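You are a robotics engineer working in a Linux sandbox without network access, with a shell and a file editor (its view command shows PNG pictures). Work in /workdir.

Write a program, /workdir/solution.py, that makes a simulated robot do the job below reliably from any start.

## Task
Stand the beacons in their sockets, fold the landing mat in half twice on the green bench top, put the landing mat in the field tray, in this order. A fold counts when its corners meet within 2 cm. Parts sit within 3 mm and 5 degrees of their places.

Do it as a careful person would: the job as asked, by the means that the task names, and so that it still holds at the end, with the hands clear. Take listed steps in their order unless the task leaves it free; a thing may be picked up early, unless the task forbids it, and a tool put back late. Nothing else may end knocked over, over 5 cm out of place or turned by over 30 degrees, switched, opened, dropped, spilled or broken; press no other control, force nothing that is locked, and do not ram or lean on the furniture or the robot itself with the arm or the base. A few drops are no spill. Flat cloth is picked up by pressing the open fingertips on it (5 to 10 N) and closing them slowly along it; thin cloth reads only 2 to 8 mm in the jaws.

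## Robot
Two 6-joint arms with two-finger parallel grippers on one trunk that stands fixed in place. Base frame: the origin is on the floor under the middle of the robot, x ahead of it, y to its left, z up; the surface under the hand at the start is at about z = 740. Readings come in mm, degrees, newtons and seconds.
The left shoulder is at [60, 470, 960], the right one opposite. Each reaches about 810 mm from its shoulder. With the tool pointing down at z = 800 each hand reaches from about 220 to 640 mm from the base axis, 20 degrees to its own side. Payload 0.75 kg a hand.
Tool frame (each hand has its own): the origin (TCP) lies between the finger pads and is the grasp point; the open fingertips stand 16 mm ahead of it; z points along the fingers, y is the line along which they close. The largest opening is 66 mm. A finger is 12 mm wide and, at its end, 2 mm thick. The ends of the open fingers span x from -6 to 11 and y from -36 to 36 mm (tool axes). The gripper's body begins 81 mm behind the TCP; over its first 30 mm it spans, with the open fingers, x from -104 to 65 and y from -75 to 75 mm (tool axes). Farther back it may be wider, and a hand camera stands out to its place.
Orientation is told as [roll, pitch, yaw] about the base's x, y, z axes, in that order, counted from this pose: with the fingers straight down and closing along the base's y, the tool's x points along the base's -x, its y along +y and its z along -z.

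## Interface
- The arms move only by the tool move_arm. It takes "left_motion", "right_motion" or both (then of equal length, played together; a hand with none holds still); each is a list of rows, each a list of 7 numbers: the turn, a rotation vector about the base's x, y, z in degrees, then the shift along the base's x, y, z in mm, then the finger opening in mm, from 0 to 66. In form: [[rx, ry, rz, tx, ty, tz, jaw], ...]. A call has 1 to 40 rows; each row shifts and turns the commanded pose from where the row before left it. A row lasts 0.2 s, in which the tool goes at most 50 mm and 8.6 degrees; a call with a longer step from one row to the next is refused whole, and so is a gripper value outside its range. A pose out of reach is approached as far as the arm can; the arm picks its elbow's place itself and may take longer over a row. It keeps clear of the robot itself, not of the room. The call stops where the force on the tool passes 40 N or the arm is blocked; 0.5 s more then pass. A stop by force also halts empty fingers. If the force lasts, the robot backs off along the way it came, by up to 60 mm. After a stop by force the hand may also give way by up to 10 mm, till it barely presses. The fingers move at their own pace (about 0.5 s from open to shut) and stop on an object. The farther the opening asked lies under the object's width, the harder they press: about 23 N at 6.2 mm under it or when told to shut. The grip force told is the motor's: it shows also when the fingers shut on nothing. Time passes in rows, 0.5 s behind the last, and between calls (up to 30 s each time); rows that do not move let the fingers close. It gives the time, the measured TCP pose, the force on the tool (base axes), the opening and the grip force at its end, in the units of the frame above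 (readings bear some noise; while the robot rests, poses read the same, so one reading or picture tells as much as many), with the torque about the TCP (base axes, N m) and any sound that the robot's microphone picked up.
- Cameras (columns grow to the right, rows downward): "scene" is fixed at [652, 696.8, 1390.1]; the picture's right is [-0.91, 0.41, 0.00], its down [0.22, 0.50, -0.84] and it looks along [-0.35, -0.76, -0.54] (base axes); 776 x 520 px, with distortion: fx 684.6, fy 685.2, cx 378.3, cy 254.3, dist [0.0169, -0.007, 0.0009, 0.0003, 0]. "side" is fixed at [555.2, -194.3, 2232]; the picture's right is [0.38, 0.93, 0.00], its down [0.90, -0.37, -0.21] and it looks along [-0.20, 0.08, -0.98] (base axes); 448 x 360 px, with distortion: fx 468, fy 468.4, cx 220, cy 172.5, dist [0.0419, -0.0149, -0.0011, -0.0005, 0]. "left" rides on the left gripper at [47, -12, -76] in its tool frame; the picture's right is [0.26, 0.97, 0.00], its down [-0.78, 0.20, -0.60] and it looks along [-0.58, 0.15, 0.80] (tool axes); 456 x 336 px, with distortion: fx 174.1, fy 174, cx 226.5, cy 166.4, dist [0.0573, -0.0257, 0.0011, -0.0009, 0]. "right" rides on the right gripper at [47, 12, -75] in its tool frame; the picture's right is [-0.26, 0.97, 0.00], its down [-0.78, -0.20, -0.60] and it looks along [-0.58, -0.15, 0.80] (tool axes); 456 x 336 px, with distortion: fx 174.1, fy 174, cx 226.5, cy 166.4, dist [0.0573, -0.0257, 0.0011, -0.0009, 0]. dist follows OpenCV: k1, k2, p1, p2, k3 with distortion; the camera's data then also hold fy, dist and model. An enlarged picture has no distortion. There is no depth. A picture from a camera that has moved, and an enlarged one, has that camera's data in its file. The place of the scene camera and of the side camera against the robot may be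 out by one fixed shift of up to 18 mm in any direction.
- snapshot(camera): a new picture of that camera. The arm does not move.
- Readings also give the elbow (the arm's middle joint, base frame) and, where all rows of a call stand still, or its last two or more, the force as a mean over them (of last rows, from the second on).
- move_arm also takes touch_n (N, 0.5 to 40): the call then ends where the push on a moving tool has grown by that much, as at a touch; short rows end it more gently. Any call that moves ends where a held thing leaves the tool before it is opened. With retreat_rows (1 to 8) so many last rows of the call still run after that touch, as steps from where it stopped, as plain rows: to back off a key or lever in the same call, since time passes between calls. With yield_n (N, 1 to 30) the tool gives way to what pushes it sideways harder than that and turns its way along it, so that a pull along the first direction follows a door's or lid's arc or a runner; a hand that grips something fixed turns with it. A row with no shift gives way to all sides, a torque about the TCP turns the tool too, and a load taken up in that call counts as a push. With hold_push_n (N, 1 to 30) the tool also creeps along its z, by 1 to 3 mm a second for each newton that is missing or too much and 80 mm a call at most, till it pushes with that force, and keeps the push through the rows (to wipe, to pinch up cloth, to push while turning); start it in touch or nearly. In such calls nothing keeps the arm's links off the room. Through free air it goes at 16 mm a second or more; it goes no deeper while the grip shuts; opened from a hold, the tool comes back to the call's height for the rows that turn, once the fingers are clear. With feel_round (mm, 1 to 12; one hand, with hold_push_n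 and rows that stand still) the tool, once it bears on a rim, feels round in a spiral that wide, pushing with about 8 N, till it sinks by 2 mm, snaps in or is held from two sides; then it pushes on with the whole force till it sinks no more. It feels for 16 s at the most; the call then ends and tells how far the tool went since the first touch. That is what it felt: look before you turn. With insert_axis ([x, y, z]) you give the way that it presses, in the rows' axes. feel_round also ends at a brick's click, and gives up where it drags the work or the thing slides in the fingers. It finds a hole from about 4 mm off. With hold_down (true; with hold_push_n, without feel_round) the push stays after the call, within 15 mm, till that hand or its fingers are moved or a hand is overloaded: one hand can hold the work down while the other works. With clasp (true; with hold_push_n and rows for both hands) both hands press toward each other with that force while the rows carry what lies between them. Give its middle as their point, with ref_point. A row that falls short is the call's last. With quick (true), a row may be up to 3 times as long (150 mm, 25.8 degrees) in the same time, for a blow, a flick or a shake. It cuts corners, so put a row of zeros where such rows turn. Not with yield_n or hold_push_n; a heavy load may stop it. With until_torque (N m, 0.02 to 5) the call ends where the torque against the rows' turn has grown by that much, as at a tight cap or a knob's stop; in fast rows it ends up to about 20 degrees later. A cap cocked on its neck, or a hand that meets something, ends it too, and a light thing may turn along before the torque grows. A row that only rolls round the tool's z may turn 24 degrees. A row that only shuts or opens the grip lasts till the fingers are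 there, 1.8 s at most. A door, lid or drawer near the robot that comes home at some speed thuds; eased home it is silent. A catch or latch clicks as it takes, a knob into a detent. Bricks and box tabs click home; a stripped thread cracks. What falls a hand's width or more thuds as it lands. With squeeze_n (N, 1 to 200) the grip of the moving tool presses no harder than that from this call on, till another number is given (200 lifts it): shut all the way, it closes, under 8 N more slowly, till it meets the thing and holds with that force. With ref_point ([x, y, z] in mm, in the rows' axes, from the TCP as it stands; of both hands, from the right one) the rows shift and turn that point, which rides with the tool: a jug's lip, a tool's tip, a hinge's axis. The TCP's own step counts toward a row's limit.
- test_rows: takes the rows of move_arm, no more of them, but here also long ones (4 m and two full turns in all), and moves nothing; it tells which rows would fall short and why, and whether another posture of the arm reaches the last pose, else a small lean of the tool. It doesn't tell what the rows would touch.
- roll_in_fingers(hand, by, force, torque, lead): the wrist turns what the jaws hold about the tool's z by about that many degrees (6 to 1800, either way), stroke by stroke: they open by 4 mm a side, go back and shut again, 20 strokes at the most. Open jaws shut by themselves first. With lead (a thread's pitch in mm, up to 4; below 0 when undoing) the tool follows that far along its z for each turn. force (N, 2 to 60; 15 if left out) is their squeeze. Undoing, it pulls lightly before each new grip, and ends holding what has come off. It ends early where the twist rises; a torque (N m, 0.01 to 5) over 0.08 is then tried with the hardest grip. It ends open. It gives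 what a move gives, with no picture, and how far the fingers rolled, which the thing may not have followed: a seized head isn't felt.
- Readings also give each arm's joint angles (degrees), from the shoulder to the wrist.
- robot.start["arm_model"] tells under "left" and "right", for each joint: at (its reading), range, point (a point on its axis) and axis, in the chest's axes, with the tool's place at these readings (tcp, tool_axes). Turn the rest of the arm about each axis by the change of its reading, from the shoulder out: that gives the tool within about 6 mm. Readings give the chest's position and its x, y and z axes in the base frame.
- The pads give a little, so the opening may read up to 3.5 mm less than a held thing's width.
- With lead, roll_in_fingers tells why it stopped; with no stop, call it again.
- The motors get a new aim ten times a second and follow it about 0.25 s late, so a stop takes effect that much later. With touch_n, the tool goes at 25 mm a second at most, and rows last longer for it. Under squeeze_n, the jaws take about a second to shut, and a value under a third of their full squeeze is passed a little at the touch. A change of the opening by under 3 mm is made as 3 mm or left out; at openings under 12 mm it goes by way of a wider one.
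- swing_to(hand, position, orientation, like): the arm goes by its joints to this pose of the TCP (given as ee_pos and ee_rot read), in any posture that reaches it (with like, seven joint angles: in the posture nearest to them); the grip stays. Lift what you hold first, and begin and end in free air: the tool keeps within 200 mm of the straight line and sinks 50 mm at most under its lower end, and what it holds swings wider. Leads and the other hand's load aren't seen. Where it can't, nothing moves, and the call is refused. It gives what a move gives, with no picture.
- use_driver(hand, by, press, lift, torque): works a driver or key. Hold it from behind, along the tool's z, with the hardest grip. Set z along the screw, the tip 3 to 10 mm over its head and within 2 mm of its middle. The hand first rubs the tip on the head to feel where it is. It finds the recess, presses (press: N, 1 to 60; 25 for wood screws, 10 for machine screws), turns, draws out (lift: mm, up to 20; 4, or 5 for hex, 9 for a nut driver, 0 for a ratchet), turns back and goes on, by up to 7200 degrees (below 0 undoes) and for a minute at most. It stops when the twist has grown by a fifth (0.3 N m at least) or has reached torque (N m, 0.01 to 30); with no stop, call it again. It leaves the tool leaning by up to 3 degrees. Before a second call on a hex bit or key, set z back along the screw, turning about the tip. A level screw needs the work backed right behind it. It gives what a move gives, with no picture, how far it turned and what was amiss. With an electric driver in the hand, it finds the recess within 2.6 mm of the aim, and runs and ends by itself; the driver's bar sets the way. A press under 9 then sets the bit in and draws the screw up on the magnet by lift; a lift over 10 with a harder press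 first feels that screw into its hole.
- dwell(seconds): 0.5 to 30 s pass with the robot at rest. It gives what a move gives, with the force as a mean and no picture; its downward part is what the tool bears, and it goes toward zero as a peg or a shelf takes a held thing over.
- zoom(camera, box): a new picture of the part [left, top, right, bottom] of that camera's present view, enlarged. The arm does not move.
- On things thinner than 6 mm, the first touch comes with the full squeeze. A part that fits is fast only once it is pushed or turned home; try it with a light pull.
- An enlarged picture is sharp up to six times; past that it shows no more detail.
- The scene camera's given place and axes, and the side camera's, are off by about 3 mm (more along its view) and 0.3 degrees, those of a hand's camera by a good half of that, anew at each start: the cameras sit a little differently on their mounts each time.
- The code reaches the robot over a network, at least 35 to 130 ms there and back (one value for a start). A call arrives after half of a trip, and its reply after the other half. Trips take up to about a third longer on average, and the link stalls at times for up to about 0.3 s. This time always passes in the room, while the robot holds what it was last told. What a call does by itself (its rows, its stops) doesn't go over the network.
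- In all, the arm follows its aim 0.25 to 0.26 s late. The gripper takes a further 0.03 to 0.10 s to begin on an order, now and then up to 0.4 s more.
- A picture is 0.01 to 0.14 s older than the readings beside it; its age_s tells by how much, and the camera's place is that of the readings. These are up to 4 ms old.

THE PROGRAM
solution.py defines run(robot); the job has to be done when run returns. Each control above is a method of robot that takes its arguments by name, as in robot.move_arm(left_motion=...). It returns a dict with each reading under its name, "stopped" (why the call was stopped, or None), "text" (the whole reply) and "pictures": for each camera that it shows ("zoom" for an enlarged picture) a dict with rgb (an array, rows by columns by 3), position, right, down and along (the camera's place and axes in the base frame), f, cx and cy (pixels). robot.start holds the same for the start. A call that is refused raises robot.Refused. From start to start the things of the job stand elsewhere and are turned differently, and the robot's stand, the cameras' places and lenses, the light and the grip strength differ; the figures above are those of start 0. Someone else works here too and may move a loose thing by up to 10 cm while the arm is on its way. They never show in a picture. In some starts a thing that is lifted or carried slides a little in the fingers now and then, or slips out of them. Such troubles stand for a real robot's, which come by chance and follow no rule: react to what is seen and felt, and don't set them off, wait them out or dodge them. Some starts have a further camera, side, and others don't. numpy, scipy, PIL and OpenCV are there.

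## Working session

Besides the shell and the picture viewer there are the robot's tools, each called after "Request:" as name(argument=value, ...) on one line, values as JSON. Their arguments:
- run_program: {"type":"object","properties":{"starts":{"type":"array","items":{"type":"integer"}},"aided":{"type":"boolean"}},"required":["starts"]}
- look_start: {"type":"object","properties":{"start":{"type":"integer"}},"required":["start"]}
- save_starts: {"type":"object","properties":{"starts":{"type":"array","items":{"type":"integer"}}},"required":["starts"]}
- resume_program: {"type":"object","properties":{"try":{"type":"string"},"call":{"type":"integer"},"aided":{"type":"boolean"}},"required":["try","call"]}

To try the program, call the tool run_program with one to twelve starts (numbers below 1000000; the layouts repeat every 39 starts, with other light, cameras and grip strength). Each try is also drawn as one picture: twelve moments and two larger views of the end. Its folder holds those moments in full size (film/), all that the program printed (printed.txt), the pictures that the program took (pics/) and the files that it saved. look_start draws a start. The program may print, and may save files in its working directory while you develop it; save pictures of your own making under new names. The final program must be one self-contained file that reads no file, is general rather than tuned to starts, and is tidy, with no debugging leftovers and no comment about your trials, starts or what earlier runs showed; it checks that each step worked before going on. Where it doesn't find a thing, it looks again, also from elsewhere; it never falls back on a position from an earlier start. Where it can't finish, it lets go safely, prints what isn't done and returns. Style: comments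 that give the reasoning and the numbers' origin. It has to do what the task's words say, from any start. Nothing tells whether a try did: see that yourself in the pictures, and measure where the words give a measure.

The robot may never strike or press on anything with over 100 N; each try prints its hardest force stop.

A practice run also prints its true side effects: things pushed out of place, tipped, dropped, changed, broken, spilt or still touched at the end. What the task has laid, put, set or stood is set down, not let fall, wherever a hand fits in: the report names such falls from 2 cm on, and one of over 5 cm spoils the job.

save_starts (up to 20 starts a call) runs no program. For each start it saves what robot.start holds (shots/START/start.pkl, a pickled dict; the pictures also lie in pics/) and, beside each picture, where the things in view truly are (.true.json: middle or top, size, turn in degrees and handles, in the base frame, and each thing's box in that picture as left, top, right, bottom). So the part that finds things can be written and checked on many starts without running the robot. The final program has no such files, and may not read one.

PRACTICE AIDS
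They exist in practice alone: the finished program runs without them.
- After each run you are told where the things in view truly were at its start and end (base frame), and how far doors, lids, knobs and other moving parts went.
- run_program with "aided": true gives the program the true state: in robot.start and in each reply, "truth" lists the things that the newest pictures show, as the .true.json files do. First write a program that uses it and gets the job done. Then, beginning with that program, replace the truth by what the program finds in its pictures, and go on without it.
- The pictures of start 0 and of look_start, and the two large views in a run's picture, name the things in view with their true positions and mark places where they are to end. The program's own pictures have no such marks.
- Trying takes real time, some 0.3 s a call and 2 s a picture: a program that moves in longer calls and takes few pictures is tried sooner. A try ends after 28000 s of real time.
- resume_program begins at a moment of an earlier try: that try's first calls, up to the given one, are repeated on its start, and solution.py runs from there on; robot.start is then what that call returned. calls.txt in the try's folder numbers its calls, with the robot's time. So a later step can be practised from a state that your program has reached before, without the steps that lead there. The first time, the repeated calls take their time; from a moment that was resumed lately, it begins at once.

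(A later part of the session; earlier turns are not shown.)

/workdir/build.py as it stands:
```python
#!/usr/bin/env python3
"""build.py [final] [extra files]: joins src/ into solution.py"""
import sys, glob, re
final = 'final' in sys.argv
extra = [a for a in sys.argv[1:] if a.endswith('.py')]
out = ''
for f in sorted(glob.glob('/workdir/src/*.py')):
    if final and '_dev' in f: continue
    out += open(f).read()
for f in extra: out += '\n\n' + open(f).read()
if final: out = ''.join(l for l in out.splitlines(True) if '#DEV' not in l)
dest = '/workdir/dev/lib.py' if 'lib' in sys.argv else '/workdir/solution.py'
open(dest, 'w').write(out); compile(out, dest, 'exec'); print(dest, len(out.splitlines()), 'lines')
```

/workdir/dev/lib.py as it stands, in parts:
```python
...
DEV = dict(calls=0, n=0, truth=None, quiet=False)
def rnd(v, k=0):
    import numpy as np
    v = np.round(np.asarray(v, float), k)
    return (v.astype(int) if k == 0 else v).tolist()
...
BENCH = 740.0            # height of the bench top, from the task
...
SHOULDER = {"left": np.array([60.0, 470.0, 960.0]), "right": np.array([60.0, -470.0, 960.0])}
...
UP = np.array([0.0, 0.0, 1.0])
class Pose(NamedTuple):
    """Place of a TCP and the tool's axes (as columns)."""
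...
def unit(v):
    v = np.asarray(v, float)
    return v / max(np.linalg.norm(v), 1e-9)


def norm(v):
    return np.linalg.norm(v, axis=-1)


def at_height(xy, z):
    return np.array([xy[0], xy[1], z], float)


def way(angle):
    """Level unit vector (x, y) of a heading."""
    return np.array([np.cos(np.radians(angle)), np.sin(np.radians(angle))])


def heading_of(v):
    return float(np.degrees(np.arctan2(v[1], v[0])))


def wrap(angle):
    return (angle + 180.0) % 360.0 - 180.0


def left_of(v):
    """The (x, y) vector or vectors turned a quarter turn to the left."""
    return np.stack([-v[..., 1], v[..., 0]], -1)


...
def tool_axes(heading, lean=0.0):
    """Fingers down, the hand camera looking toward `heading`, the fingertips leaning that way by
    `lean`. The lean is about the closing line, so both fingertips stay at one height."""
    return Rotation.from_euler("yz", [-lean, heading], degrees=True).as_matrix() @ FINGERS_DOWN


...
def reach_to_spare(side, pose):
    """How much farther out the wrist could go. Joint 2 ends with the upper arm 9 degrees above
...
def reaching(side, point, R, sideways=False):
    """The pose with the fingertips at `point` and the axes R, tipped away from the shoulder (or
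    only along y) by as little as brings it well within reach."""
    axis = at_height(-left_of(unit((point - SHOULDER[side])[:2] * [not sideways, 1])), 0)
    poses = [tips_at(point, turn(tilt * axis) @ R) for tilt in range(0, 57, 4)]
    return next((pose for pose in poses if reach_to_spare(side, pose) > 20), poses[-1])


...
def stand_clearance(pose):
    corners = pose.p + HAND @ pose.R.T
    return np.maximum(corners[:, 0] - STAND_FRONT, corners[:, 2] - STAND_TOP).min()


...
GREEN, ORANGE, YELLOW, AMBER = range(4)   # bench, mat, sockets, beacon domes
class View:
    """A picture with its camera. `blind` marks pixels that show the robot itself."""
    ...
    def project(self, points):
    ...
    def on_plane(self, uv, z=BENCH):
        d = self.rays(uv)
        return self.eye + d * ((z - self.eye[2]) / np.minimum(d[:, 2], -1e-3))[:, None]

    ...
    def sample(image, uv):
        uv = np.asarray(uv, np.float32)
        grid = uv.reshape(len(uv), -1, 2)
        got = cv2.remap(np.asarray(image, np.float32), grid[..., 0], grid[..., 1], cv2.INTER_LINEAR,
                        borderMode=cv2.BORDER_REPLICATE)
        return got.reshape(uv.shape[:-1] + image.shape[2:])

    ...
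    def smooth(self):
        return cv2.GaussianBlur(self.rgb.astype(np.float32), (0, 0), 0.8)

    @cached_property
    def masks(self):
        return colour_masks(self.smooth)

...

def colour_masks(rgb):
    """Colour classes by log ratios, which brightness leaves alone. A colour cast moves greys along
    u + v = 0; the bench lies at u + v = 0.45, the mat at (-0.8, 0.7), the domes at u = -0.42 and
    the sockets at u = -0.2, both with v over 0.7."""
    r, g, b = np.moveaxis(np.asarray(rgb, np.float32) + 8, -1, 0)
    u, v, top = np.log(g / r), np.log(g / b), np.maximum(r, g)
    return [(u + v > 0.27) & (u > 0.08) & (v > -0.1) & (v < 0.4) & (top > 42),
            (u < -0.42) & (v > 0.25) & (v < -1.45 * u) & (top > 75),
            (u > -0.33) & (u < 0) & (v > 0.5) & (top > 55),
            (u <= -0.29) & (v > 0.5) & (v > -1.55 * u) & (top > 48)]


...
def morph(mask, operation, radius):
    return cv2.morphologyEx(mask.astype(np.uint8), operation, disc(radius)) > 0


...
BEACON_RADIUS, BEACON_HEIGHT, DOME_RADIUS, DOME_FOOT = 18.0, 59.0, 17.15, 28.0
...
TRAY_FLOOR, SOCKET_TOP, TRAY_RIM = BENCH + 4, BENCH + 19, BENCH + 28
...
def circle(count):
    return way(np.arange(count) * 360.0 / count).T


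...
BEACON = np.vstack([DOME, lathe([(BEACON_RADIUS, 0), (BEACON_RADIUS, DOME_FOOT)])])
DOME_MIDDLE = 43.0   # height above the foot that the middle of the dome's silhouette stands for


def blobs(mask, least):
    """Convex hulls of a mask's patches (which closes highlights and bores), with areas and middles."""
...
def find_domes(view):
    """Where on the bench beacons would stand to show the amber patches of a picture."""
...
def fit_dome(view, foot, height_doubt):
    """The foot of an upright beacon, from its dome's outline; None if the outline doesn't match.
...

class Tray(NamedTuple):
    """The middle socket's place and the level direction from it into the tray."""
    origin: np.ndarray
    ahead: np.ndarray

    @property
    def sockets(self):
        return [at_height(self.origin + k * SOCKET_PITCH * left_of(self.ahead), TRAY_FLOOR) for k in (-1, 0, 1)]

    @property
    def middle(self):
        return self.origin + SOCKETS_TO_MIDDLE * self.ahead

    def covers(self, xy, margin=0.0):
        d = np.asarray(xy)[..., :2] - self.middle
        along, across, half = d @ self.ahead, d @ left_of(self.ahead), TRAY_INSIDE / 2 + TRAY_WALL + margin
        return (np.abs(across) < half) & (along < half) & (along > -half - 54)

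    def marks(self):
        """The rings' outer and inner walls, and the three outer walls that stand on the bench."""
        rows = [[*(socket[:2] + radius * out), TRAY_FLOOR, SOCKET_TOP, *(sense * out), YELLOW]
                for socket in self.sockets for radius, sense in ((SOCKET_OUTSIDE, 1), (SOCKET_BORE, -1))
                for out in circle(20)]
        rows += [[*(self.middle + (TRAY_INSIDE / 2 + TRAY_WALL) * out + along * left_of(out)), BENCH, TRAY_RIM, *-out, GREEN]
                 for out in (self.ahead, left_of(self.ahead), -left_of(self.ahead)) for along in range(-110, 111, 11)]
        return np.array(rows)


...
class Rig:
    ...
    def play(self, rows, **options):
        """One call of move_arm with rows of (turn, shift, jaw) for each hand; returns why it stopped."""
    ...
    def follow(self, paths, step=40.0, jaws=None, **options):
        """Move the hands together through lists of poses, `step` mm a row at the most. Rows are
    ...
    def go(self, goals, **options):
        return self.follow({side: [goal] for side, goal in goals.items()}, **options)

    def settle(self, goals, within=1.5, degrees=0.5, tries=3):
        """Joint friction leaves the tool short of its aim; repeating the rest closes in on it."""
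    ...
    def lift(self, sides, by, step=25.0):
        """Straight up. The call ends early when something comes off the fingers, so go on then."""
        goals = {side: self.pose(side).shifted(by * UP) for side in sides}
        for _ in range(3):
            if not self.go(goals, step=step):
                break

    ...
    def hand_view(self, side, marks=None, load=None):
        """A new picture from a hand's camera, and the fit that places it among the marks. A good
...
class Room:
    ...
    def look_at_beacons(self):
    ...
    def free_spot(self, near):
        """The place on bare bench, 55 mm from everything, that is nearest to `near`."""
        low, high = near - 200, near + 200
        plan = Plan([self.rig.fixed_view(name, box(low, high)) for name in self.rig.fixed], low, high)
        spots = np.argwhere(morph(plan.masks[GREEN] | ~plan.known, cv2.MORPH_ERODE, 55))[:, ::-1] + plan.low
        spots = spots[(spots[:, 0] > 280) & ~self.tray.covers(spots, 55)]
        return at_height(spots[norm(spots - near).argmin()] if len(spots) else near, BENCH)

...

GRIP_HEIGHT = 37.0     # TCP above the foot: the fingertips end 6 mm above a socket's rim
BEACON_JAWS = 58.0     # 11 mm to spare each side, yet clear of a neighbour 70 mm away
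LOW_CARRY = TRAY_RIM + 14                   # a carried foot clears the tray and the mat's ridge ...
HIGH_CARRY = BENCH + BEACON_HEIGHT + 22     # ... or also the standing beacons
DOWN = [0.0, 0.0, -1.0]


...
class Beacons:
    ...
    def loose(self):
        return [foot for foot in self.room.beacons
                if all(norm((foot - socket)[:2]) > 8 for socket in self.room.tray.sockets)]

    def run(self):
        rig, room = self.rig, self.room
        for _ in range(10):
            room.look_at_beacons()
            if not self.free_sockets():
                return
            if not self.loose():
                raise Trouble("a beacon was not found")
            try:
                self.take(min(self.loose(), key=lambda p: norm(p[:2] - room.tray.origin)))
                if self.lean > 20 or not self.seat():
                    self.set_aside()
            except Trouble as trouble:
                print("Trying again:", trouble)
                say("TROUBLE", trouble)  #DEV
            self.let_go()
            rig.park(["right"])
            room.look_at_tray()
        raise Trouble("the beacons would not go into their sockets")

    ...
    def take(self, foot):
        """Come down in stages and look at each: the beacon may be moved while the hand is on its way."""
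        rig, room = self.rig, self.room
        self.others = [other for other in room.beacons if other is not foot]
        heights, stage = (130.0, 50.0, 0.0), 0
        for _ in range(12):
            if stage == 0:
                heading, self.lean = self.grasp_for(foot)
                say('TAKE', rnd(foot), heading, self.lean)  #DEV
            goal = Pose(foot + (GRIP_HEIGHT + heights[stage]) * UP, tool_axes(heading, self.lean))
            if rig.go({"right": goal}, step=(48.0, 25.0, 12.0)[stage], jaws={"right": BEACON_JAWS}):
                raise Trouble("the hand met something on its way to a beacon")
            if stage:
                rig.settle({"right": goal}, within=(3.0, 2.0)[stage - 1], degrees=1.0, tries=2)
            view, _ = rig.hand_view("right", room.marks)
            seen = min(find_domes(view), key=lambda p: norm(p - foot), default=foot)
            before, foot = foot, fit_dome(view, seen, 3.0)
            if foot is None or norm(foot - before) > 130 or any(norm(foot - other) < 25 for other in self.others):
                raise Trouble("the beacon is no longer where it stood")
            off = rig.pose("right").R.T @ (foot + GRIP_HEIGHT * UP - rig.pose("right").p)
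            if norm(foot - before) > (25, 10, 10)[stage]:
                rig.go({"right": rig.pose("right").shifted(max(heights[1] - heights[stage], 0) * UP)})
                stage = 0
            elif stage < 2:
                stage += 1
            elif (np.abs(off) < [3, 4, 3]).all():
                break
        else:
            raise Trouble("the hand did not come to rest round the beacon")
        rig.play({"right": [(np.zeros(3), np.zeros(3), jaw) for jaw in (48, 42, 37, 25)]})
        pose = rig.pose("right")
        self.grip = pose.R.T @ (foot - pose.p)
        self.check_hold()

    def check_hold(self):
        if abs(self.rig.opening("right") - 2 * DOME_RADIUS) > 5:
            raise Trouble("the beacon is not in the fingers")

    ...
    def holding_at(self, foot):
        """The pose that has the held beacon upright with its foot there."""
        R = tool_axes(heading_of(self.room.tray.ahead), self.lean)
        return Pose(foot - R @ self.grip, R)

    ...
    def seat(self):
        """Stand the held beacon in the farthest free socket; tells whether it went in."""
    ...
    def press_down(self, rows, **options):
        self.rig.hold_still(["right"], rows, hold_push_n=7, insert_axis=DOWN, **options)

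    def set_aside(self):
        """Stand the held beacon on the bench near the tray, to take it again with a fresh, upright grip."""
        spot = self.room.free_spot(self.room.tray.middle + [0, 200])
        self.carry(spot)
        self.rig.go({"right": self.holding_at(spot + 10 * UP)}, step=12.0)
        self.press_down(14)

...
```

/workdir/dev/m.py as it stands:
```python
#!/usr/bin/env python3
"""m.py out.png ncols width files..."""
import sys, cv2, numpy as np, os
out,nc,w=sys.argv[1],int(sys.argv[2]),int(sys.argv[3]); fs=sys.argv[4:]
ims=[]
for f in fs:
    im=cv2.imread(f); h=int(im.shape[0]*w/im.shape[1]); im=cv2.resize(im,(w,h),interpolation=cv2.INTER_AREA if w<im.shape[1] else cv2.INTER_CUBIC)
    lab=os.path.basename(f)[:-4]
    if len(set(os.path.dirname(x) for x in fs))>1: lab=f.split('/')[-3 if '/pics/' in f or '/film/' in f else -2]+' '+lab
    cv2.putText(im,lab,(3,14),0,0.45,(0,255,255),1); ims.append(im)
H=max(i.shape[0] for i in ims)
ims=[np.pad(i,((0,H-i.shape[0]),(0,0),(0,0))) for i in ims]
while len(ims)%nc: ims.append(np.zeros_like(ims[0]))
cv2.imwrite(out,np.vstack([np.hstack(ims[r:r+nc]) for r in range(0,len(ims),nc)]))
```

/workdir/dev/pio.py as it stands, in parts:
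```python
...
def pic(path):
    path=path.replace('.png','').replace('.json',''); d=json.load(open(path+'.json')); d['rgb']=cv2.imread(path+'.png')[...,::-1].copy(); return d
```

View /workdir/view/a.png

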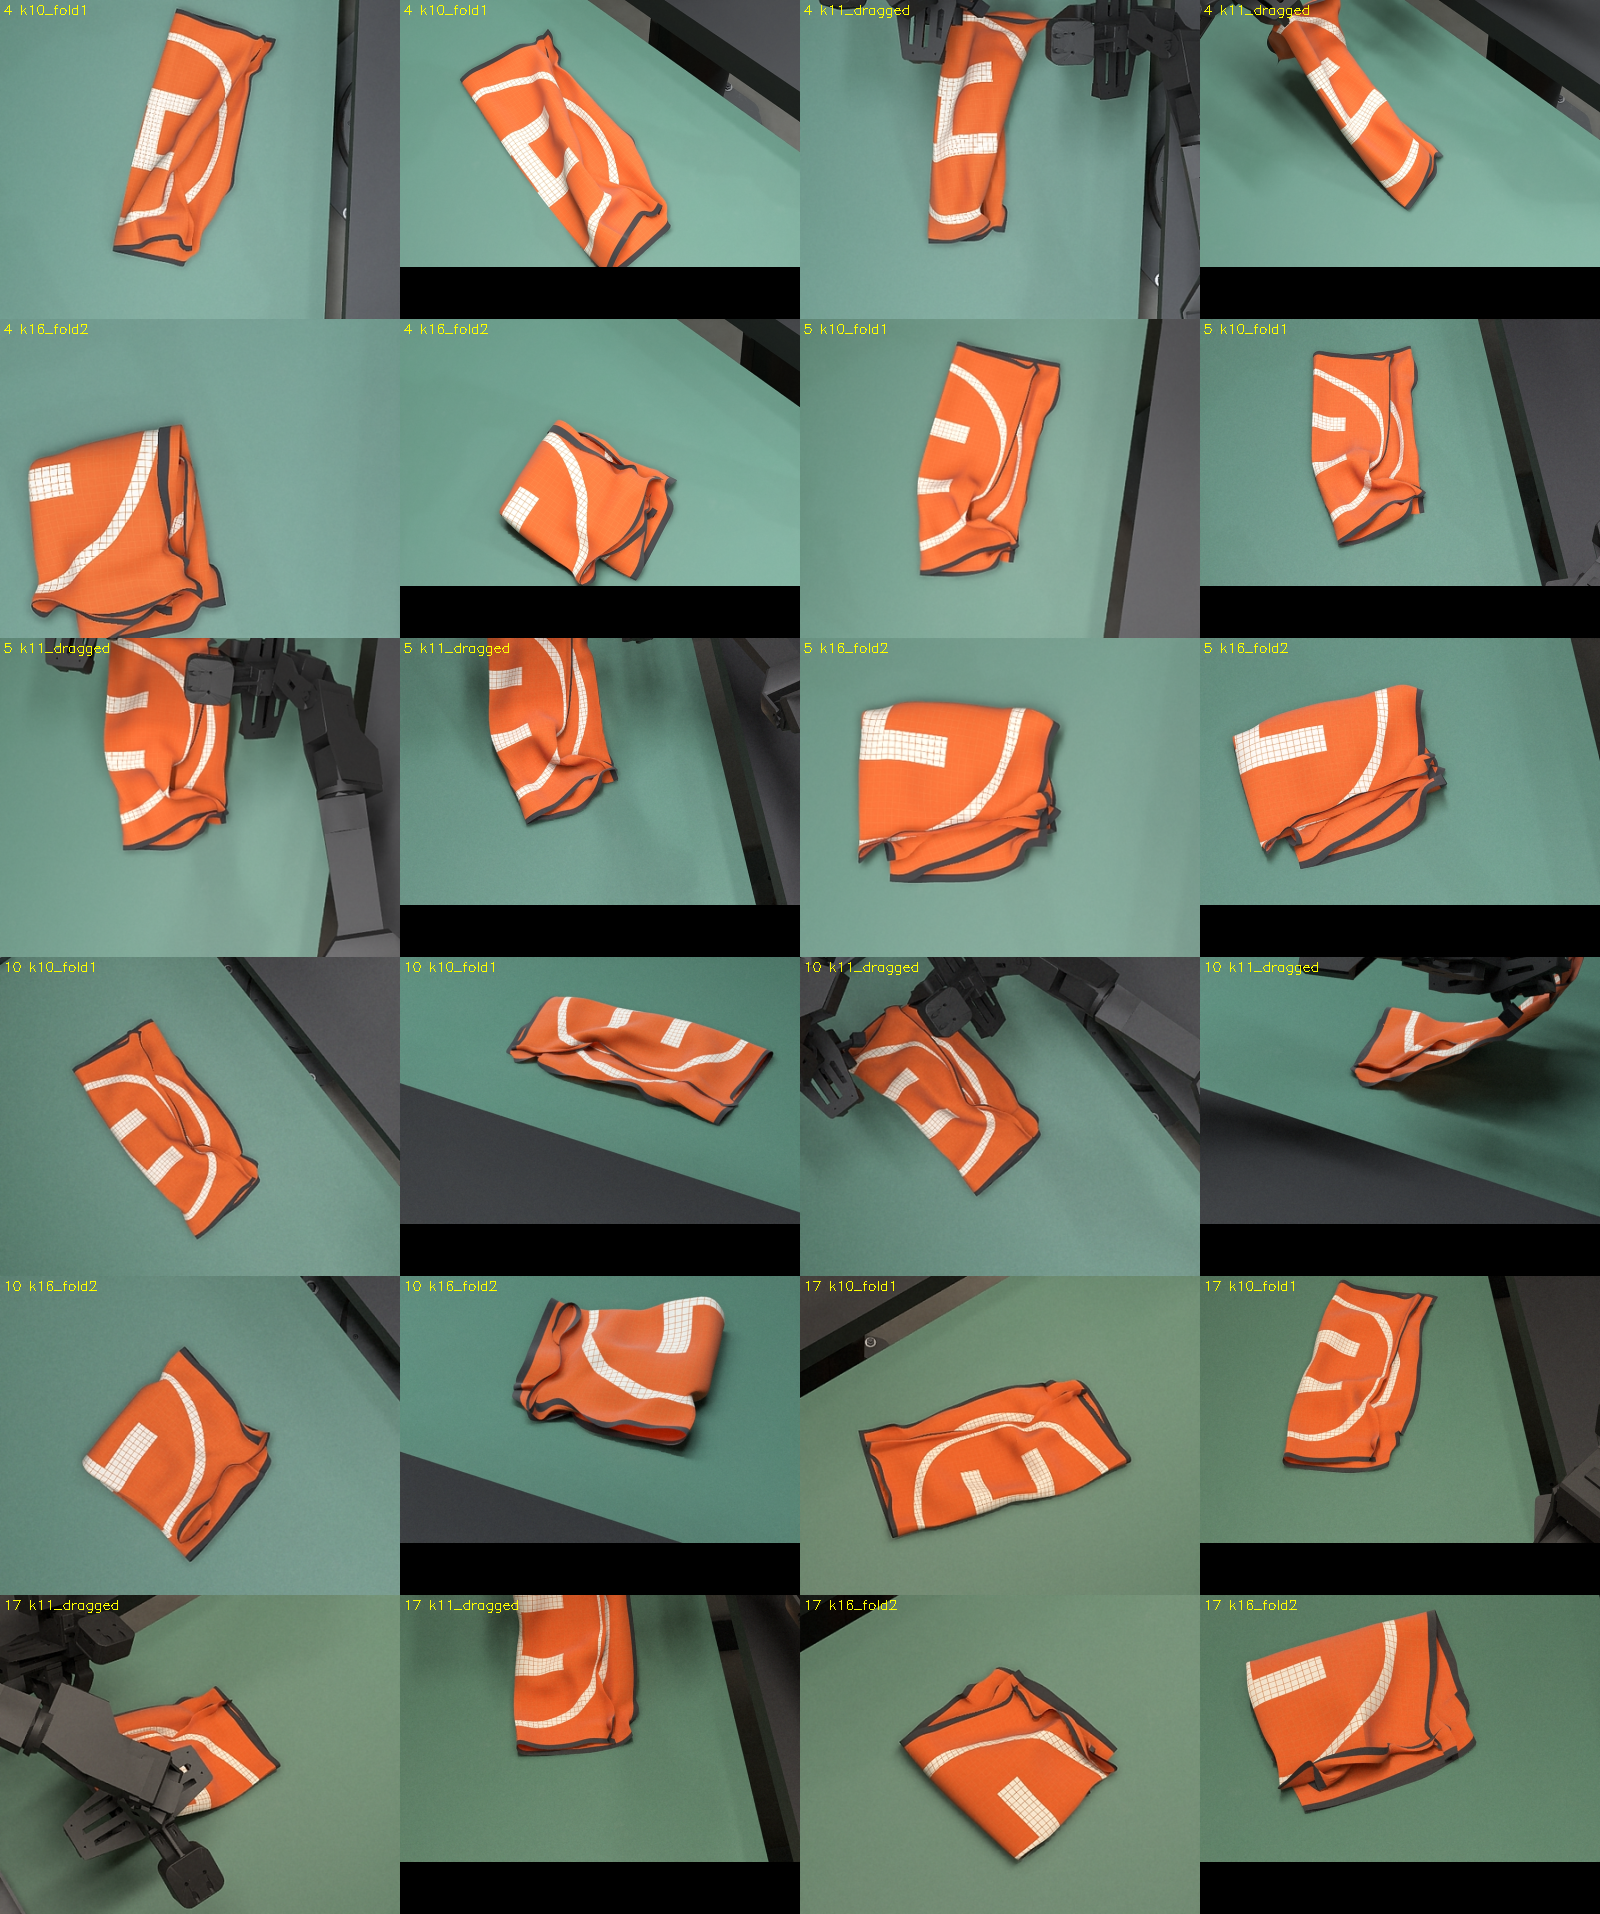

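```bash
cd /workdir
grep -n -A14 'TAKE \[5[78]' runs/018_start20/log.txt | cut -c1-170 | head -34; grep -B7 -A3 'not in the fingers' runs/018_start2/log.txt runs/018_start13/log.txt -h | cut -c1-200; ls runs/018_start20/pics | tail -12 | tr '\n' ' '; ls runs/018_start2/pics | tail -12 | tr '\n' ' ';  ls runs/018_start13/pics | tail -12 | tr '\n' ' '
```

```text
123:TAKE [585, -253, 740] 0 0
124- 86 t=93 r [576.5,-257.7,901.6] [-0.7,0.8,0.0] F[-14,-6,-1] o57.7 g0   
125-  fit d22 right_BAD [-0.1,-0.3,0.4] [1,0,0] sd[1.5,1.4,0.9,4,4,4] 10/23
126-  dome d23 [574.6, -237.8, 737.4] n 36 rms 0.41
127- 88 t=94 r [582.6,-234.0,828.8] [0.1,-0.6,-0.2] F[4,1,3] o57.7 g0   
128- 89 t=95 r [569.7,-238.9,802.2] [-0.9,1.6,-0.2] F[16,6,-2] o57.7 g0   
129- 90 t=96 r [572.6,-239.4,818.5] [-0.1,0.5,0.3] F[7,3,-3] o57.7 g0   
130-  fit d23 right_BAD [-0.3,0.1,0.1] [0,-1,1] sd[1.4,1.5,1.5,4,4,4] 0/12
131-  dome d24 [574.0, -244.5, 739.4] n 15 rms 0.18
132- 92 t=98 r [577.1,-242.0,800.1] [1.1,-1.5,-0.2] F[-1,2,2] o57.7 g0   
133- 93 t=98 r [574.1,-243.9,780.2] [0.4,-0.4,-0.2] F[-3,-1,2] o57.7 g0   
134- 94 t=99 r [572.5,-245.6,773.2] [-0.2,0.1,-0.1] F[-14,-5,2] o57.7 g0   
135-  fit d24 right_BAD [0.0,0.0,0.0] [0,0,0] sd[1.5,1.5,1.5,4,4,4] 0/2
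136-TROUBLE the beacon is no longer where it stood
137- 96 t=100 r [572.9,-245.9,773.0] [-0.2,0.1,0.0] F[-7,-3,2] o57.7 g0   
--
143:TAKE [585, -253, 740] 0 0
144- 102 t=109 r [584.5,-258.3,910.1] [-0.5,-0.1,0.4] F[-17,-6,-2] o57.7 g0   
145-  fit d25 right_BAD [-0.1,-0.4,0.5] [1,0,0] sd[1.5,1.4,1.0,4,4,4] 8/26
146-  dome d26 [572.7, -239.8, 736.8] n 36 rms 0.31
147- 104 t=111 r [572.6,-238.7,826.2] [-0.1,-0.4,-0.2] F[0,0,2] o57.7 g0   
148-  fit d26 right_BAD [-0.0,-0.0,0.0] [0,0,0] sd[1.5,1.5,1.5,4,4,4] 0/12
149-  dome d27 [572.1, -243.4, 737.4] n 20 rms 0.19
150- 106 t=112 r [570.3,-240.1,775.5] [0.1,-0.2,-0.2] F[3,2,3] o57.7 g0   
151- 107 t=113 r [569.4,-244.7,768.3] [-0.4,0.7,-0.2] F[-14,-7,1] o57.7 g0   
152- 108 t=114 r [571.1,-243.5,767.5] [-0.0,0.3,0.3] F[8,4,0] o57.7 g0   
153-  fit d27 right_BAD [0.0,0.0,0.0] [0,0,0] sd[1.5,1.5,1.5,4,4,4] 0/2
154-TROUBLE the beacon is no longer where it stood
155- 110 t=115 r [570.4,-244.9,767.2] [-0.2,0.6,0.3] F[-9,-5,0] o57.7 g0   
156- 111 t=117 r [568.3,-246.0,827.9] [-1.0,2.1,0.3] F[-2,-1,-5] o57.7 g0   
157- 112 t=120 r [242.8,-617.9,1075.3] [2.2,-2.0,-0.0] F[-3,2,-5] o57.7 g0   
--
161:TAKE [585, -253, 740] 0 0
162- 116 t=123 r [578.7,-252.9,907.1] [-0.7,0.2,0.2] F[-14,-6,-2] o57.7 g0   
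  dome d12 [416.0, -256.9, 740.9] n 32 rms 0.41
 41 t=38 r [416.9,-257.7,776.2] [-0.0,-0.1,-0.3] F[1,0,6] o33.7 g30   
SEAT [273.8, -448.0, 744.0]
 42 t=40 r [409.6,-261.9,800.0] [-1.4,1.9,-0.3] F[0,-1,-7] o33.7 g30   
 43 t=40 r [409.5,-262.1,816.0] [-1.5,2.0,-0.3] F[0,-1,-6] o33.7 g30   
  TEXT 10 rows: right joints allow a turn about the tool's z of: [170.0, -180.0] / stopped in row 7 (right hand): the held thing left the tool; the commanded pose is now the measured one
 44 t=43 r [359.4,-432.7,829.8] [1.3,-0.1,0.4] F[2,0,0] o24.5 g0  stopped in row 7 (right hand): the held thing left the tool; the commanded pose is now the measured one 
TROUBLE the beacon is not in the fingers
 45 t=44 r [358.9,-432.8,829.8] [1.2,0.1,0.4] F[-1,-1,1] o57.5 g0   
 46 t=46 r [357.5,-431.9,901.8] [1.3,1.3,0.6] F[0,0,-6] o57.5 g0   
 47 t=48 r [239.3,-624.2,1052.4] [1.4,-0.7,-0.2] F[2,-1,-5] o57.5 g0   
--
  dome d12 [576.4, -252.2, 741.5] n 23 rms 0.44
 41 t=40 r [575.9,-253.6,774.2] [-0.3,0.4,-0.4] F[-13,-6,2] o34.3 g26   
SEAT [273.0, -441.7, 744.0]
 42 t=42 r [569.3,-256.4,786.3] [-1.2,2.8,-0.4] F[-2,0,-5] o34.3 g26   
 43 t=42 r [570.3,-256.0,815.1] [-1.1,2.5,-0.4] F[1,0,-5] o34.3 g26   
  TEXT 13 rows: right joints allow a turn about the tool's z of: [150.0, -190.0] / stopped in row 5 (right hand): the held thing left the tool; the commanded pose is now the measured one
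 44 t=44 r [479.1,-332.7,831.0] [-0.2,0.7,-0.7] F[4,1,0] o25.3 g0  stopped in row 5 (right hand): the held thing left the tool; the commanded pose is now the measured one 
TROUBLE the beacon is not in the fingers
 45 t=46 r [478.8,-333.3,831.3] [-0.4,0.9,-0.7] F[0,0,0] o58.3 g0   
 46 t=47 r [478.2,-333.9,897.8] [-0.8,2.1,-0.8] F[-1,0,-4] o58.3 g0   
 47 t=50 r [242.7,-615.6,1069.0] [1.1,-1.6,0.3] F[-2,2,-5] o58.3 g0   
214_zoom.json 214_zoom.png 216_right.json 216_right.png 221_right.json 221_right.png 224_right.json 224_right.png 228_zoom.json 228_zoom.png 229_zoom.json 229_zoom.png 120_zoom.json 120_zoom.png 121_zoom.json 121_zoom.png 122_zoom.json 122_zoom.png 124_right.json 124_right.png 129_zoom.json 129_zoom.png 130_zoom.json 130_zoom.png 131_zoom.json 131_zoom.png 133_zoom.json 133_zoom.png 135_right.json 135_right.png 138_right.json 138_right.png 143_zoom.json 143_zoom.png 144_zoom.json 144_zoom.png 
```

```bash
cd /workdir && A=runs/018_start20/pics; B=runs/018_start2/pics; C=runs/018_start13/pics; python3 dev/m.py view/a.png 3 456 $A/216_right.png $A/221_right.png $A/224_right.png $B/122_zoom.png $B/124_right.png $B/121_zoom.png $C/133_zoom.png $C/135_right.png $C/138_right.png
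```

```text
(no output)
```

View /workdir/view/a.png

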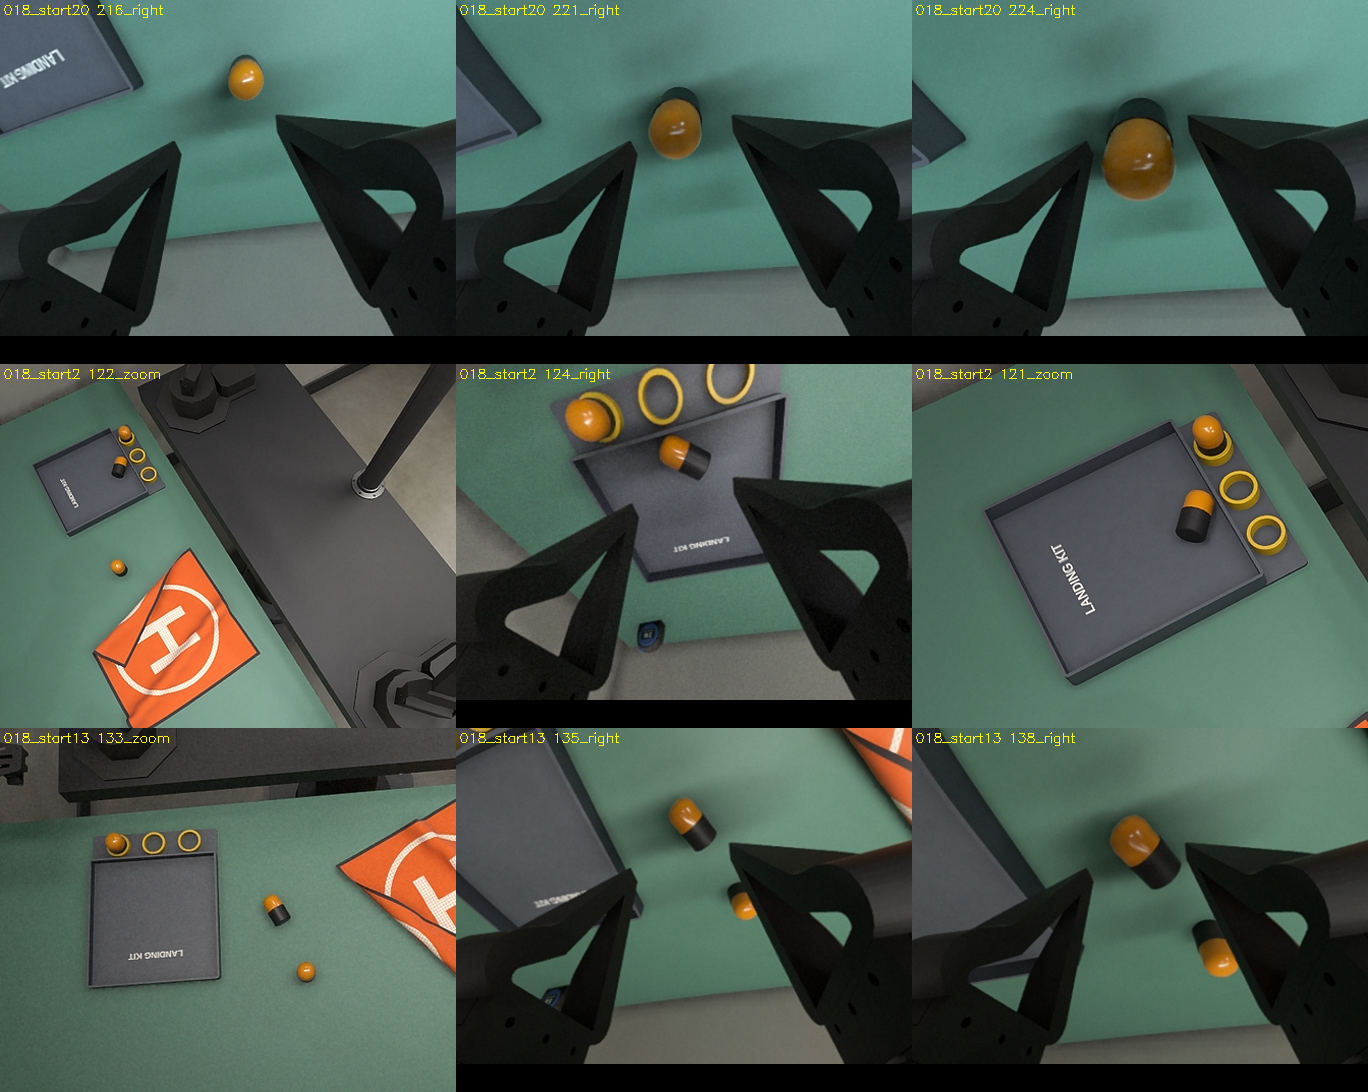

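```bash
cd /workdir && cat dev/pio.py; cat > dev/wb.py <<'EOF'
exec(open('/workdir/dev/lib.py').read())
import glob
rows=[]
for d in sorted(glob.glob('/workdir/runs/018_start*'))+sorted(glob.glob('/workdir/runs/015_start*')):
    for cam in ('right','side','scene'):
        fs=sorted(glob.glob(d+'/pics/*_%s.png'%cam)); fs=fs[1:4] if cam=='right' else fs[:1]
        out=[]
        for f in fs:
            im=cv2.GaussianBlur(cv2.imread(f)[...,::-1].astype(np.float32),(0,0),0.8); r,g,b=np.moveaxis(im+8,-1,0); u,v=np.log(g/r),np.log(g/b); top=np.maximum(r,g)
            gr=(u+v>0.27)&(u>0.0)&(v>-0.2)&(v<0.5)&(top>42); ug,vg=np.median(u[gr]),np.median(v[gr]); c=(ug-vg)/2-0.12
            U,V=u-c,v+c
            am=morph((U<=-0.26)&(V>0.5)&(V>-1.45*U)&(top>48),cv2.MORPH_ERODE,2); om=morph((U<-0.42)&(V>0.25)&(V<-1.45*U)&(top>75),cv2.MORPH_ERODE,2)
            f2=lambda m,x: '%.2f'%np.median(x[m]) if m.sum()>10 else '-'
            out.append('g %.2f %.2f a %s %s>%s %s o %s %s>%s %s'%(ug,vg,f2(am,u),f2(am,v),f2(am,U),f2(am,V),f2(om,u),f2(om,v),f2(om,U),f2(om,V)))
        if cam=='right': print(d[-7:],cam,out[-1])
        elif cam=='side' and '018' in d: print(d[-7:],cam,out[-1])
EOF
python3 dev/wb.py
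```

```text
import json, cv2, numpy as np
def pic(path):
    path=path.replace('.png','').replace('.json',''); d=json.load(open(path+'.json')); d['rgb']=cv2.imread(path+'.png')[...,::-1].copy(); return d
_start0 right g 0.33 0.14 a -0.44 1.28>-0.41 1.26 o - ->- -
_start0 side g 0.29 0.13 a - ->- - o -0.70 0.65>-0.66 0.60
start10 right g 0.35 0.12 a -0.43 1.33>-0.42 1.32 o - ->- -
start10 side g 0.31 0.11 a -0.40 1.05>-0.38 1.03 o -0.75 0.64>-0.73 0.62
start13 right g 0.29 0.16 a -0.47 1.46>-0.42 1.40 o - ->- -
start13 side g 0.23 0.14 a -0.45 1.26>-0.37 1.19 o -0.76 0.68>-0.69 0.61
start17 right g 0.29 0.26 a -0.48 1.36>-0.38 1.25 o - ->- -
start17 side g 0.22 0.19 a - ->- - o -0.80 0.73>-0.69 0.62
start18 right g 0.30 0.14 a -0.46 1.20>-0.42 1.15 o - ->- -
start18 side g 0.23 0.13 a -0.47 1.30>-0.40 1.23 o -0.78 0.67>-0.71 0.59
_start2 right g 0.29 0.13 a -0.47 1.25>-0.43 1.21 o - ->- -
_start2 side g 0.29 0.13 a -0.44 1.14>-0.40 1.10 o -0.78 0.66>-0.74 0.62
start20 right g 0.40 0.07 a -0.36 1.12>-0.40 1.16 o - ->- -
start20 side g 0.32 0.10 a -0.39 0.90>-0.38 0.90 o -0.74 0.60>-0.73 0.60
start31 right g 0.31 0.19 a -0.45 1.48>-0.38 1.42 o - ->- -
start31 side g 0.29 0.15 a - ->- - o -0.61 0.61>-0.56 0.56
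start38 right g 0.27 0.17 a -0.48 1.35>-0.41 1.28 o - ->- -
start38 side g 0.31 0.13 a -0.41 1.05>-0.38 1.02 o -0.72 0.63>-0.69 0.60
_start4 right g 0.33 0.12 a -0.43 1.28>-0.42 1.26 o -0.50 0.34>-0.49 0.33
_start4 side g 0.32 0.09 a - ->- - o -0.67 0.57>-0.67 0.57
_start5 right g 0.32 0.10 a -0.45 1.18>-0.44 1.17 o - ->- -
_start5 side g 0.31 0.12 a -0.36 0.82>-0.34 0.80 o -0.72 0.60>-0.70 0.57
_start8 right g 0.31 0.15 a -0.44 1.34>-0.40 1.30 o - ->- -
_start8 side g 0.32 0.16 a - ->- - o -0.70 0.65>-0.65 0.61
_start0 right g 0.33 0.14 a -0.44 1.28>-0.41 1.25 o - ->- -
_start1 right g 0.33 0.13 a -0.42 1.52>-0.40 1.50 o -0.71 0.57>-0.69 0.54
start12 right g 0.23 0.20 a -0.51 1.29>-0.41 1.19 o - ->- -
start15 right g 0.32 0.12 a -0.42 1.06>-0.40 1.04 o - ->- -
start24 right g 0.31 0.16 a -0.46 1.33>-0.41 1.28 o - ->- -
start27 right g 0.28 0.14 a -0.46 1.26>-0.41 1.21 o - ->- -
_start3 right g 0.34 0.07 a -0.42 1.17>-0.43 1.18 o - ->- -
_start6 right g 0.29 0.17 a -0.46 1.27>-0.40 1.21 o - ->- -
_start7 right g 0.24 0.18 a -0.49 1.39>-0.41 1.31 o - ->- -
_start9 right g 0.32 0.13 a -0.44 1.22>-0.42 1.19 o - ->- -
```

```bash
cd /workdir && python3 - <<'EOF'
p='/workdir/src/20_vision.py'; s=open(p).read()
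s=s.replace('''        return cv2.GaussianBlur(self.rgb.astype(np.float32), (0, 0), 0.8)
''','''        return balanced(cv2.GaussianBlur(self.rgb.astype(np.float32), (0, 0), 0.8))
''')
old=s[s.index('def colour_masks'):s.index('    return [(u + v > 0.27)')]
new='''def log_ratios(rgb):
    """u = log(green / red) and v = log(green / blue), which brightness leaves alone, and the brightness."""
    r, g, b = np.moveaxis(np.asarray(rgb, np.float32) + 8, -1, 0)
    return np.log(g / r), np.log(g / b), np.maximum(r, g)


def balanced(rgb):
    """The picture without its camera's colour cast. A cast moves all colours along u + v = 0, and
    the bench, at (0.30, 0.14) in neutral light, shows by how much."""
    u, v, top = log_ratios(rgb[::4, ::4])
    bench = (u + v > 0.27) & (u > 0) & (v > -0.2) & (v < 0.5) & (top > 42)
    cast = np.median((u - v)[bench]) / 2 - 0.08 if bench.mean() > 0.03 else 0.0
    return rgb * np.exp([cast, 0.0, -cast], dtype=np.float32)


def colour_masks(rgb):
    """Colour classes: the bench lies at u + v = 0.44, the mat at (-0.75, 0.65), the domes at
    u = -0.44 and the sockets at u = -0.2, both with v over 0.7."""
    u, v, top = log_ratios(rgb)
'''
s=s.replace(old,new); open(p,'w').write(s)

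p='/workdir/src/22_kit.py'; s=open(p).read()
s=s.replace('''class Tray(NamedTuple):''','''def find_lying(view, near, floor):
    """The point GRIP_HEIGHT along a fallen beacon's axis and the level direction toward its dome;
    None if no beacon lies near there. Seen from above, only a fallen one shows its black base."""
    domes = [view.on_plane(uv, floor + BEACON_RADIUS)[0]
             for _, uv in blobs(morph(view.masks[AMBER] & ~view.blind, cv2.MORPH_OPEN, 1), 60)]
    dome = min(domes, key=lambda p: norm((p - near)[:2]), default=None)
    if dome is None or norm((dome - near)[:2]) > 60:
        return None
    ways = circle(72)
    xy = np.stack([dome[:2] + along * ways + across * left_of(ways) for along in (22, 30, 38) for across in (-12, 0, 12)], 1)
    uv = view.project(np.dstack([xy, np.full(xy.shape[:2], dome[2])]))
    light = np.where(view.sample(view.blind, uv) > 0, 255, view.sample(view.smooth, uv).max(-1))
    dark = np.clip(1 - light / np.median(light), 0, 0.5).mean(1)     # the base has under half the light of its ground
    say('  lying? %.2f' % dark.max())  #DEV
    if dark.max() < 0.36:
        return None
    weight = np.clip(dark - 0.6 * dark.max(), 0, None) * (ways @ ways[dark.argmax()] > 0.5)
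    axis = -unit(weight @ ways)
    return dome - (DOME_MIDDLE - GRIP_HEIGHT) * at_height(axis, 0), axis


class Tray(NamedTuple):''')
s=s.replace('''DOME_MIDDLE = 43.0   # height above the foot that the middle of the dome's silhouette stands for
''','''DOME_MIDDLE = 43.0   # height above the foot that the middle of the dome's silhouette stands for
GRIP_HEIGHT = 37.0   # of the TCP above the foot: the fingertips end 6 mm above a socket's rim
''')
open(p,'w').write(s)

p='/workdir/src/40_beacons.py'; s=open(p).read()
s=s.replace('''GRIP_HEIGHT = 37.0     # TCP above the foot: the fingertips end 6 mm above a socket's rim
''','')
s=s.replace('''DOWN = [0.0, 0.0, -1.0]
''','''RIGHTING_LEAN = -32.0  # a fallen beacon is taken at this lean and stands a quarter turn later: at
                       # both ends the hand's body clears the bench by 15 mm or more
DOWN = [0.0, 0.0, -1.0]
''')
s=s.replace('''                self.take(min(self.loose(), key=lambda p: norm(p[:2] - room.tray.origin)))
                if self.lean > 20 or not self.seat():
                    self.set_aside()
''','''                fallen = self.take(min(self.loose(), key=lambda p: norm(p[:2] - room.tray.origin)))
                if fallen:
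                    self.pick_up(*fallen)
                elif self.lean > 20 or not self.seat():
                    self.set_aside()
''')
s=s.replace("for _ in range(10):\n            room.look_at_beacons()","for _ in range(14):\n            room.look_at_beacons()")
s=s.replace('''        """Come down in stages and look at each: the beacon may be moved while the hand is on its way."""''','''        """Come down in stages and look at each: the beacon may be moved while the hand is on its
        way. If it turns out to have fallen over, tell how it lies instead of taking it."""''')
s=s.replace('''            seen = min(find_domes(view), key''','''            fallen = stage == 0 and find_lying(view, foot, self.floor_at(foot))
            if fallen:
                return fallen
            seen = min(find_domes(view), key''')
old=s[s.index("        rig.play({\"right\": [(np.zeros(3), np.zeros(3), jaw) for jaw in (48, 42, 37, 25)]})"):s.index("    def check_hold")]
new='''        self.shut_on(foot)
        return None

    def floor_at(self, point):
        return TRAY_FLOOR if self.room.tray.covers(point) else BENCH

    def shut_on(self, foot):
        self.rig.play({"right": [(np.zeros(3), np.zeros(3), jaw) for jaw in (48, 42, 37, 25)]})
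        pose = self.rig.pose("right")
        self.grip = pose.R.T @ (foot - pose.p)
        self.check_hold()

    def pick_up(self, point, axis):
        """Stand a fallen beacon on the bench. If it lies awkwardly for that, only lay it down
        again where the next attempt will find it handy."""
        rig, room = self.rig, self.room
        spot = room.free_spot(room.tray.middle + [0, 200])
        off = wrap(heading_of(axis) - heading_of(point - SHOULDER["right"]))
        pose = Pose(point, tool_axes(heading_of(axis), RIGHTING_LEAN))
        handy = abs(off) < 115 and reach_to_spare("right", pose) > 15 and stand_clearance(pose) > 10
        say('FALLEN', rnd(point), rnd(axis, 2), handy)  #DEV
        lean = RIGHTING_LEAN if handy else 0.0
        reverse = 180 * (not handy and abs(off) > 90)      # keeps the wrist off its end stop
        for height, step in ((70, 40.0), (35, 15.0), (3, 10.0)):
            goal = Pose(point + height * UP, reaching("right", point, tool_axes(heading_of(axis) + reverse, lean)).R)
            if rig.go({"right": goal}, step=step, jaws={"right": BEACON_JAWS - 6}):
                break
            if height == 70:    # it may have rolled on
                point, axis = find_lying(rig.hand_view("right", room.marks)[0], point, self.floor_at(point)) or (point, axis)
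            else:
                rig.settle({"right": goal}, within=3.0, degrees=2.0, tries=2)
        self.shut_on(point - GRIP_HEIGHT * at_height(axis, 0))
        rig.lift(["right"], 85)
        if handy:
            self.lean = 90 + RIGHTING_LEAN
            rig.go({"right": self.holding_at(at_height(spot, HIGH_CARRY))}, step=30.0)
            rig.go({"right": self.holding_at(spot + 14 * UP)}, step=12.0)
        else:
            R = tool_axes(heading_of(spot - SHOULDER["right"]) + 80 - reverse)
            rig.follow({"right": [Pose(at_height(spot, z), R) for z in (HIGH_CARRY + 25, BENCH + 34)]}, step=20.0)
        self.check_hold()
        self.press_down(14)

'''
s=s.replace(old,new); open(p,'w').write(s)
EOF
./build.py lib; cat > dev/t_ly.py <<'EOF'
exec(open('/workdir/dev/lib.py').read()); exec(open('/workdir/dev/pio.py').read())
say=print; log_dome=lambda v,f,uv,o: print('  dome',rnd(f),len(o))
for f,near,floor in (('018_start2/pics/124_right',(334,-436),744),('018_start13/pics/135_right',(433,-200),740),('018_start13/pics/138_right',(433,-200),740),('018_start20/pics/216_right',(581,-246),740),('018_start20/pics/221_right',(581,-246),740),('018_start20/pics/224_right',(581,-246),740),('018_start13/pics/008_right',(292,-180),740),('018_start2/pics/008_right',(331,-243),740)):
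    try: v=View(pic('/workdir/runs/'+f))
    except Exception as e: print(f,e); continue
    print(f, find_lying(v,np.array([*near,740.]),floor))
    d=find_domes(v)
    if d: fit_dome(v,min(d,key=lambda p:norm(p[:2]-near)),3.0)
EOF
python3 dev/t_ly.py; for s in 10 31 38; do echo == $s; sed -n '/^BEACONS done/,$p' runs/018_start$s/log.txt | sed -n '1,/^PINCH/p' | grep -E 'corner|TRUE|hold_push|PINCH' | tail -9 | sed 's/, /,/g' | cut -c1-200; done
```

```text
/workdir/dev/lib.py 1176 lines
  lying? 0.32
018_start2/pics/124_right None
  dome [328, -442, 737] 30
  lying? 0.48
018_start13/pics/135_right (array([ 426.82925697, -203.46557349,  758.        ]), array([-0.93369515, -0.35806895]))
  dome [420, -205, 738] 29
  lying? 0.50
018_start13/pics/138_right (array([ 425.78700801, -204.69668303,  758.        ]), array([-0.89716974, -0.44168592]))
  dome [416, -205, 731] 22
  lying? 0.31
018_start20/pics/216_right None
  dome [589, -235, 738] 36
  lying? 0.17
018_start20/pics/221_right None
  dome [580, -242, 741] 30
  lying? 0.39
018_start20/pics/224_right (array([ 590.60409309, -253.33076078,  758.        ]), array([0.46137894, 0.88720318]))
  dome [579, -244, 740] 23
018_start13/pics/008_right [Errno 2] No such file or directory: '/workdir/runs/018_start13/pics/008_right.json'
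018_start2/pics/008_right [Errno 2] No such file or directory: '/workdir/runs/018_start2/pics/008_right.json'
== 10
  corner d38 [345,329] was [348,330] angle 93
  corner d40 [263,0] was [262,0] angle 84
  TRUE mat [[345,335,740],[266,6,746],[601,107,741],[693,244,740]] top 773.0 open 0.82
  TRUE mat [[345,335,740],[266,6,747],[601,107,741],[693,244,740]] top 773.0 open 0.82
 151 t=146 l [361.5,313.1,761.1] [0.5,-0.1,-102.9] F[-2,1,8] o40.8 g0 | r [283.5,12.1,755.9] [-0.4,-1.0,83.2] F[-3,-7,13] o42.2 g0 hold_push_n hold_down  
 152 t=149 l [363.0,312.1,760.9] [1.0,-0.3,-103.0] F[-1,1,14] o0.0 g26 | r [287.0,12.0,756.1] [-0.6,-1.1,83.2] F[0,-3,13] o1.5 g20 hold_push_n  
PINCH {'left': 0.0,'right': 1.5}
== 31
  corner d34 [255,215] was [259,216] angle 92
  corner d36 [388,-90] was [393,-88] angle 82
  TRUE mat [[259,214,740],[395,-94,752],[600,190,741],[590,355,740]] top 773.0 open 0.82
 135 t=131 l [276.8,210.0,761.1] [0.1,-1.0,-62.7] F[1,-1,10] o42.3 g0 | r [400.9,-66.8,757.5] [-1.1,-0.2,121.1] F[-6,-5,16] o42.0 g1 hold_push_n hold_down  
 136 t=134 l [277.2,210.7,761.2] [0.1,-0.7,-63.2] F[-1,3,8] o1.6 g20 | r [404.3,-64.9,758.0] [-1.7,-0.6,121.2] F[-5,-6,11] o1.6 g20 hold_push_n  
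PINCH {'left': 0.0,'right': 1.6}
== 38
  TRUE mat [[269,231,740],[203,-120,754],[534,0,741],[618,152,740]] top 772.0 open 0.86
 197 t=206 r [332.2,-102.9,755.5] [-0.2,-0.3,53.2] F[0,0,8] o19.8 g0 hold_push_n  
 198 t=208 r [403.7,-103.0,755.5] [-0.2,-0.2,53.3] F[-9,-8,8] o20.0 g1 hold_push_n  
  TRUE mat [[263,194,740],[284,-151,749],[567,5,741],[621,172,740]] top 777.0 open 0.81
  corner d55 [271,194] was [263,191] angle 92
  corner d57 [284,-151] was [284,-151] angle 90
 212 t=222 l [289.8,177.3,753.0] [0.7,-0.5,-94.7] F[-4,6,14] o41.8 g0 | r [299.3,-133.6,757.7] [-0.3,-0.3,100.0] F[-5,-6,14] o42.1 g0 hold_push_n hold_down  
 213 t=224 l [291.0,176.3,752.4] [0.9,-0.8,-94.9] F[-2,5,16] o0.0 g26 | r [299.9,-132.9,757.8] [-0.3,-0.5,100.2] F[-3,-5,12] o1.8 g20 hold_push_n  
PINCH {'left': 0.0,'right': 1.6}
```

```bash
cd /workdir && python3 - <<'EOF'
p='/workdir/src/22_kit.py'; s=open(p).read()
old=s[s.index("    xy = np.stack([dome[:2] + along"):s.index("    weight = np.clip(dark - 0.6")]
new='''    xy = np.stack([dome[:2] + along * ways + across * left_of(ways) for along in (26, 32, 38) for across in (-9, 0, 9)], 1)
    uv = view.project(np.dstack([xy, np.full(xy.shape[:2], dome[2])]))
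    u, v, light = log_ratios(view.sample(view.smooth, uv))
    # The base is grey-black, with little over half the light of the tray's floor; shadows on the bench stay green.
    dark = np.clip((0.9 - light / np.median(light)) / 0.25, 0, 1) * (np.abs(u + v) < 0.25) * (view.sample(view.blind, uv) == 0)
    dark = dark.mean(1)
    say('  lying? %.2f' % dark.max())  #DEV
    if dark.max() < 0.6:
        return None
'''
s=s.replace(old,new); open(p,'w').write(s)
EOF
./build.py lib; sed -i "s#('018_start13/pics/008_right',(292,-180),740),('018_start2/pics/008_right',(331,-243),740)#('018_start2/pics/118_right',(334,-436),744),('015_start15/pics/008_right',(416,-225),740)#" dev/t_ly.py; python3 dev/t_ly.py | grep -v dome
```

```text
/workdir/dev/lib.py 1178 lines
  lying? 0.66
018_start2/pics/124_right (array([ 324.40604737, -448.79295107,  762.        ]), array([0.55949441, 0.82883413]))
  lying? 1.00
018_start13/pics/135_right (array([ 426.45298533, -202.66611049,  758.        ]), array([-0.87098321, -0.49131279]))
  lying? 1.00
018_start13/pics/138_right (array([ 425.72605454, -204.57630686,  758.        ]), array([-0.88701083, -0.46174861]))
  lying? 0.00
018_start20/pics/216_right None
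  lying? 0.00
018_start20/pics/221_right None
  lying? 0.56
018_start20/pics/224_right None
018_start2/pics/118_right [Errno 2] No such file or directory: '/workdir/runs/018_start2/pics/118_right.json'
  lying? 0.00
015_start15/pics/008_right None
```

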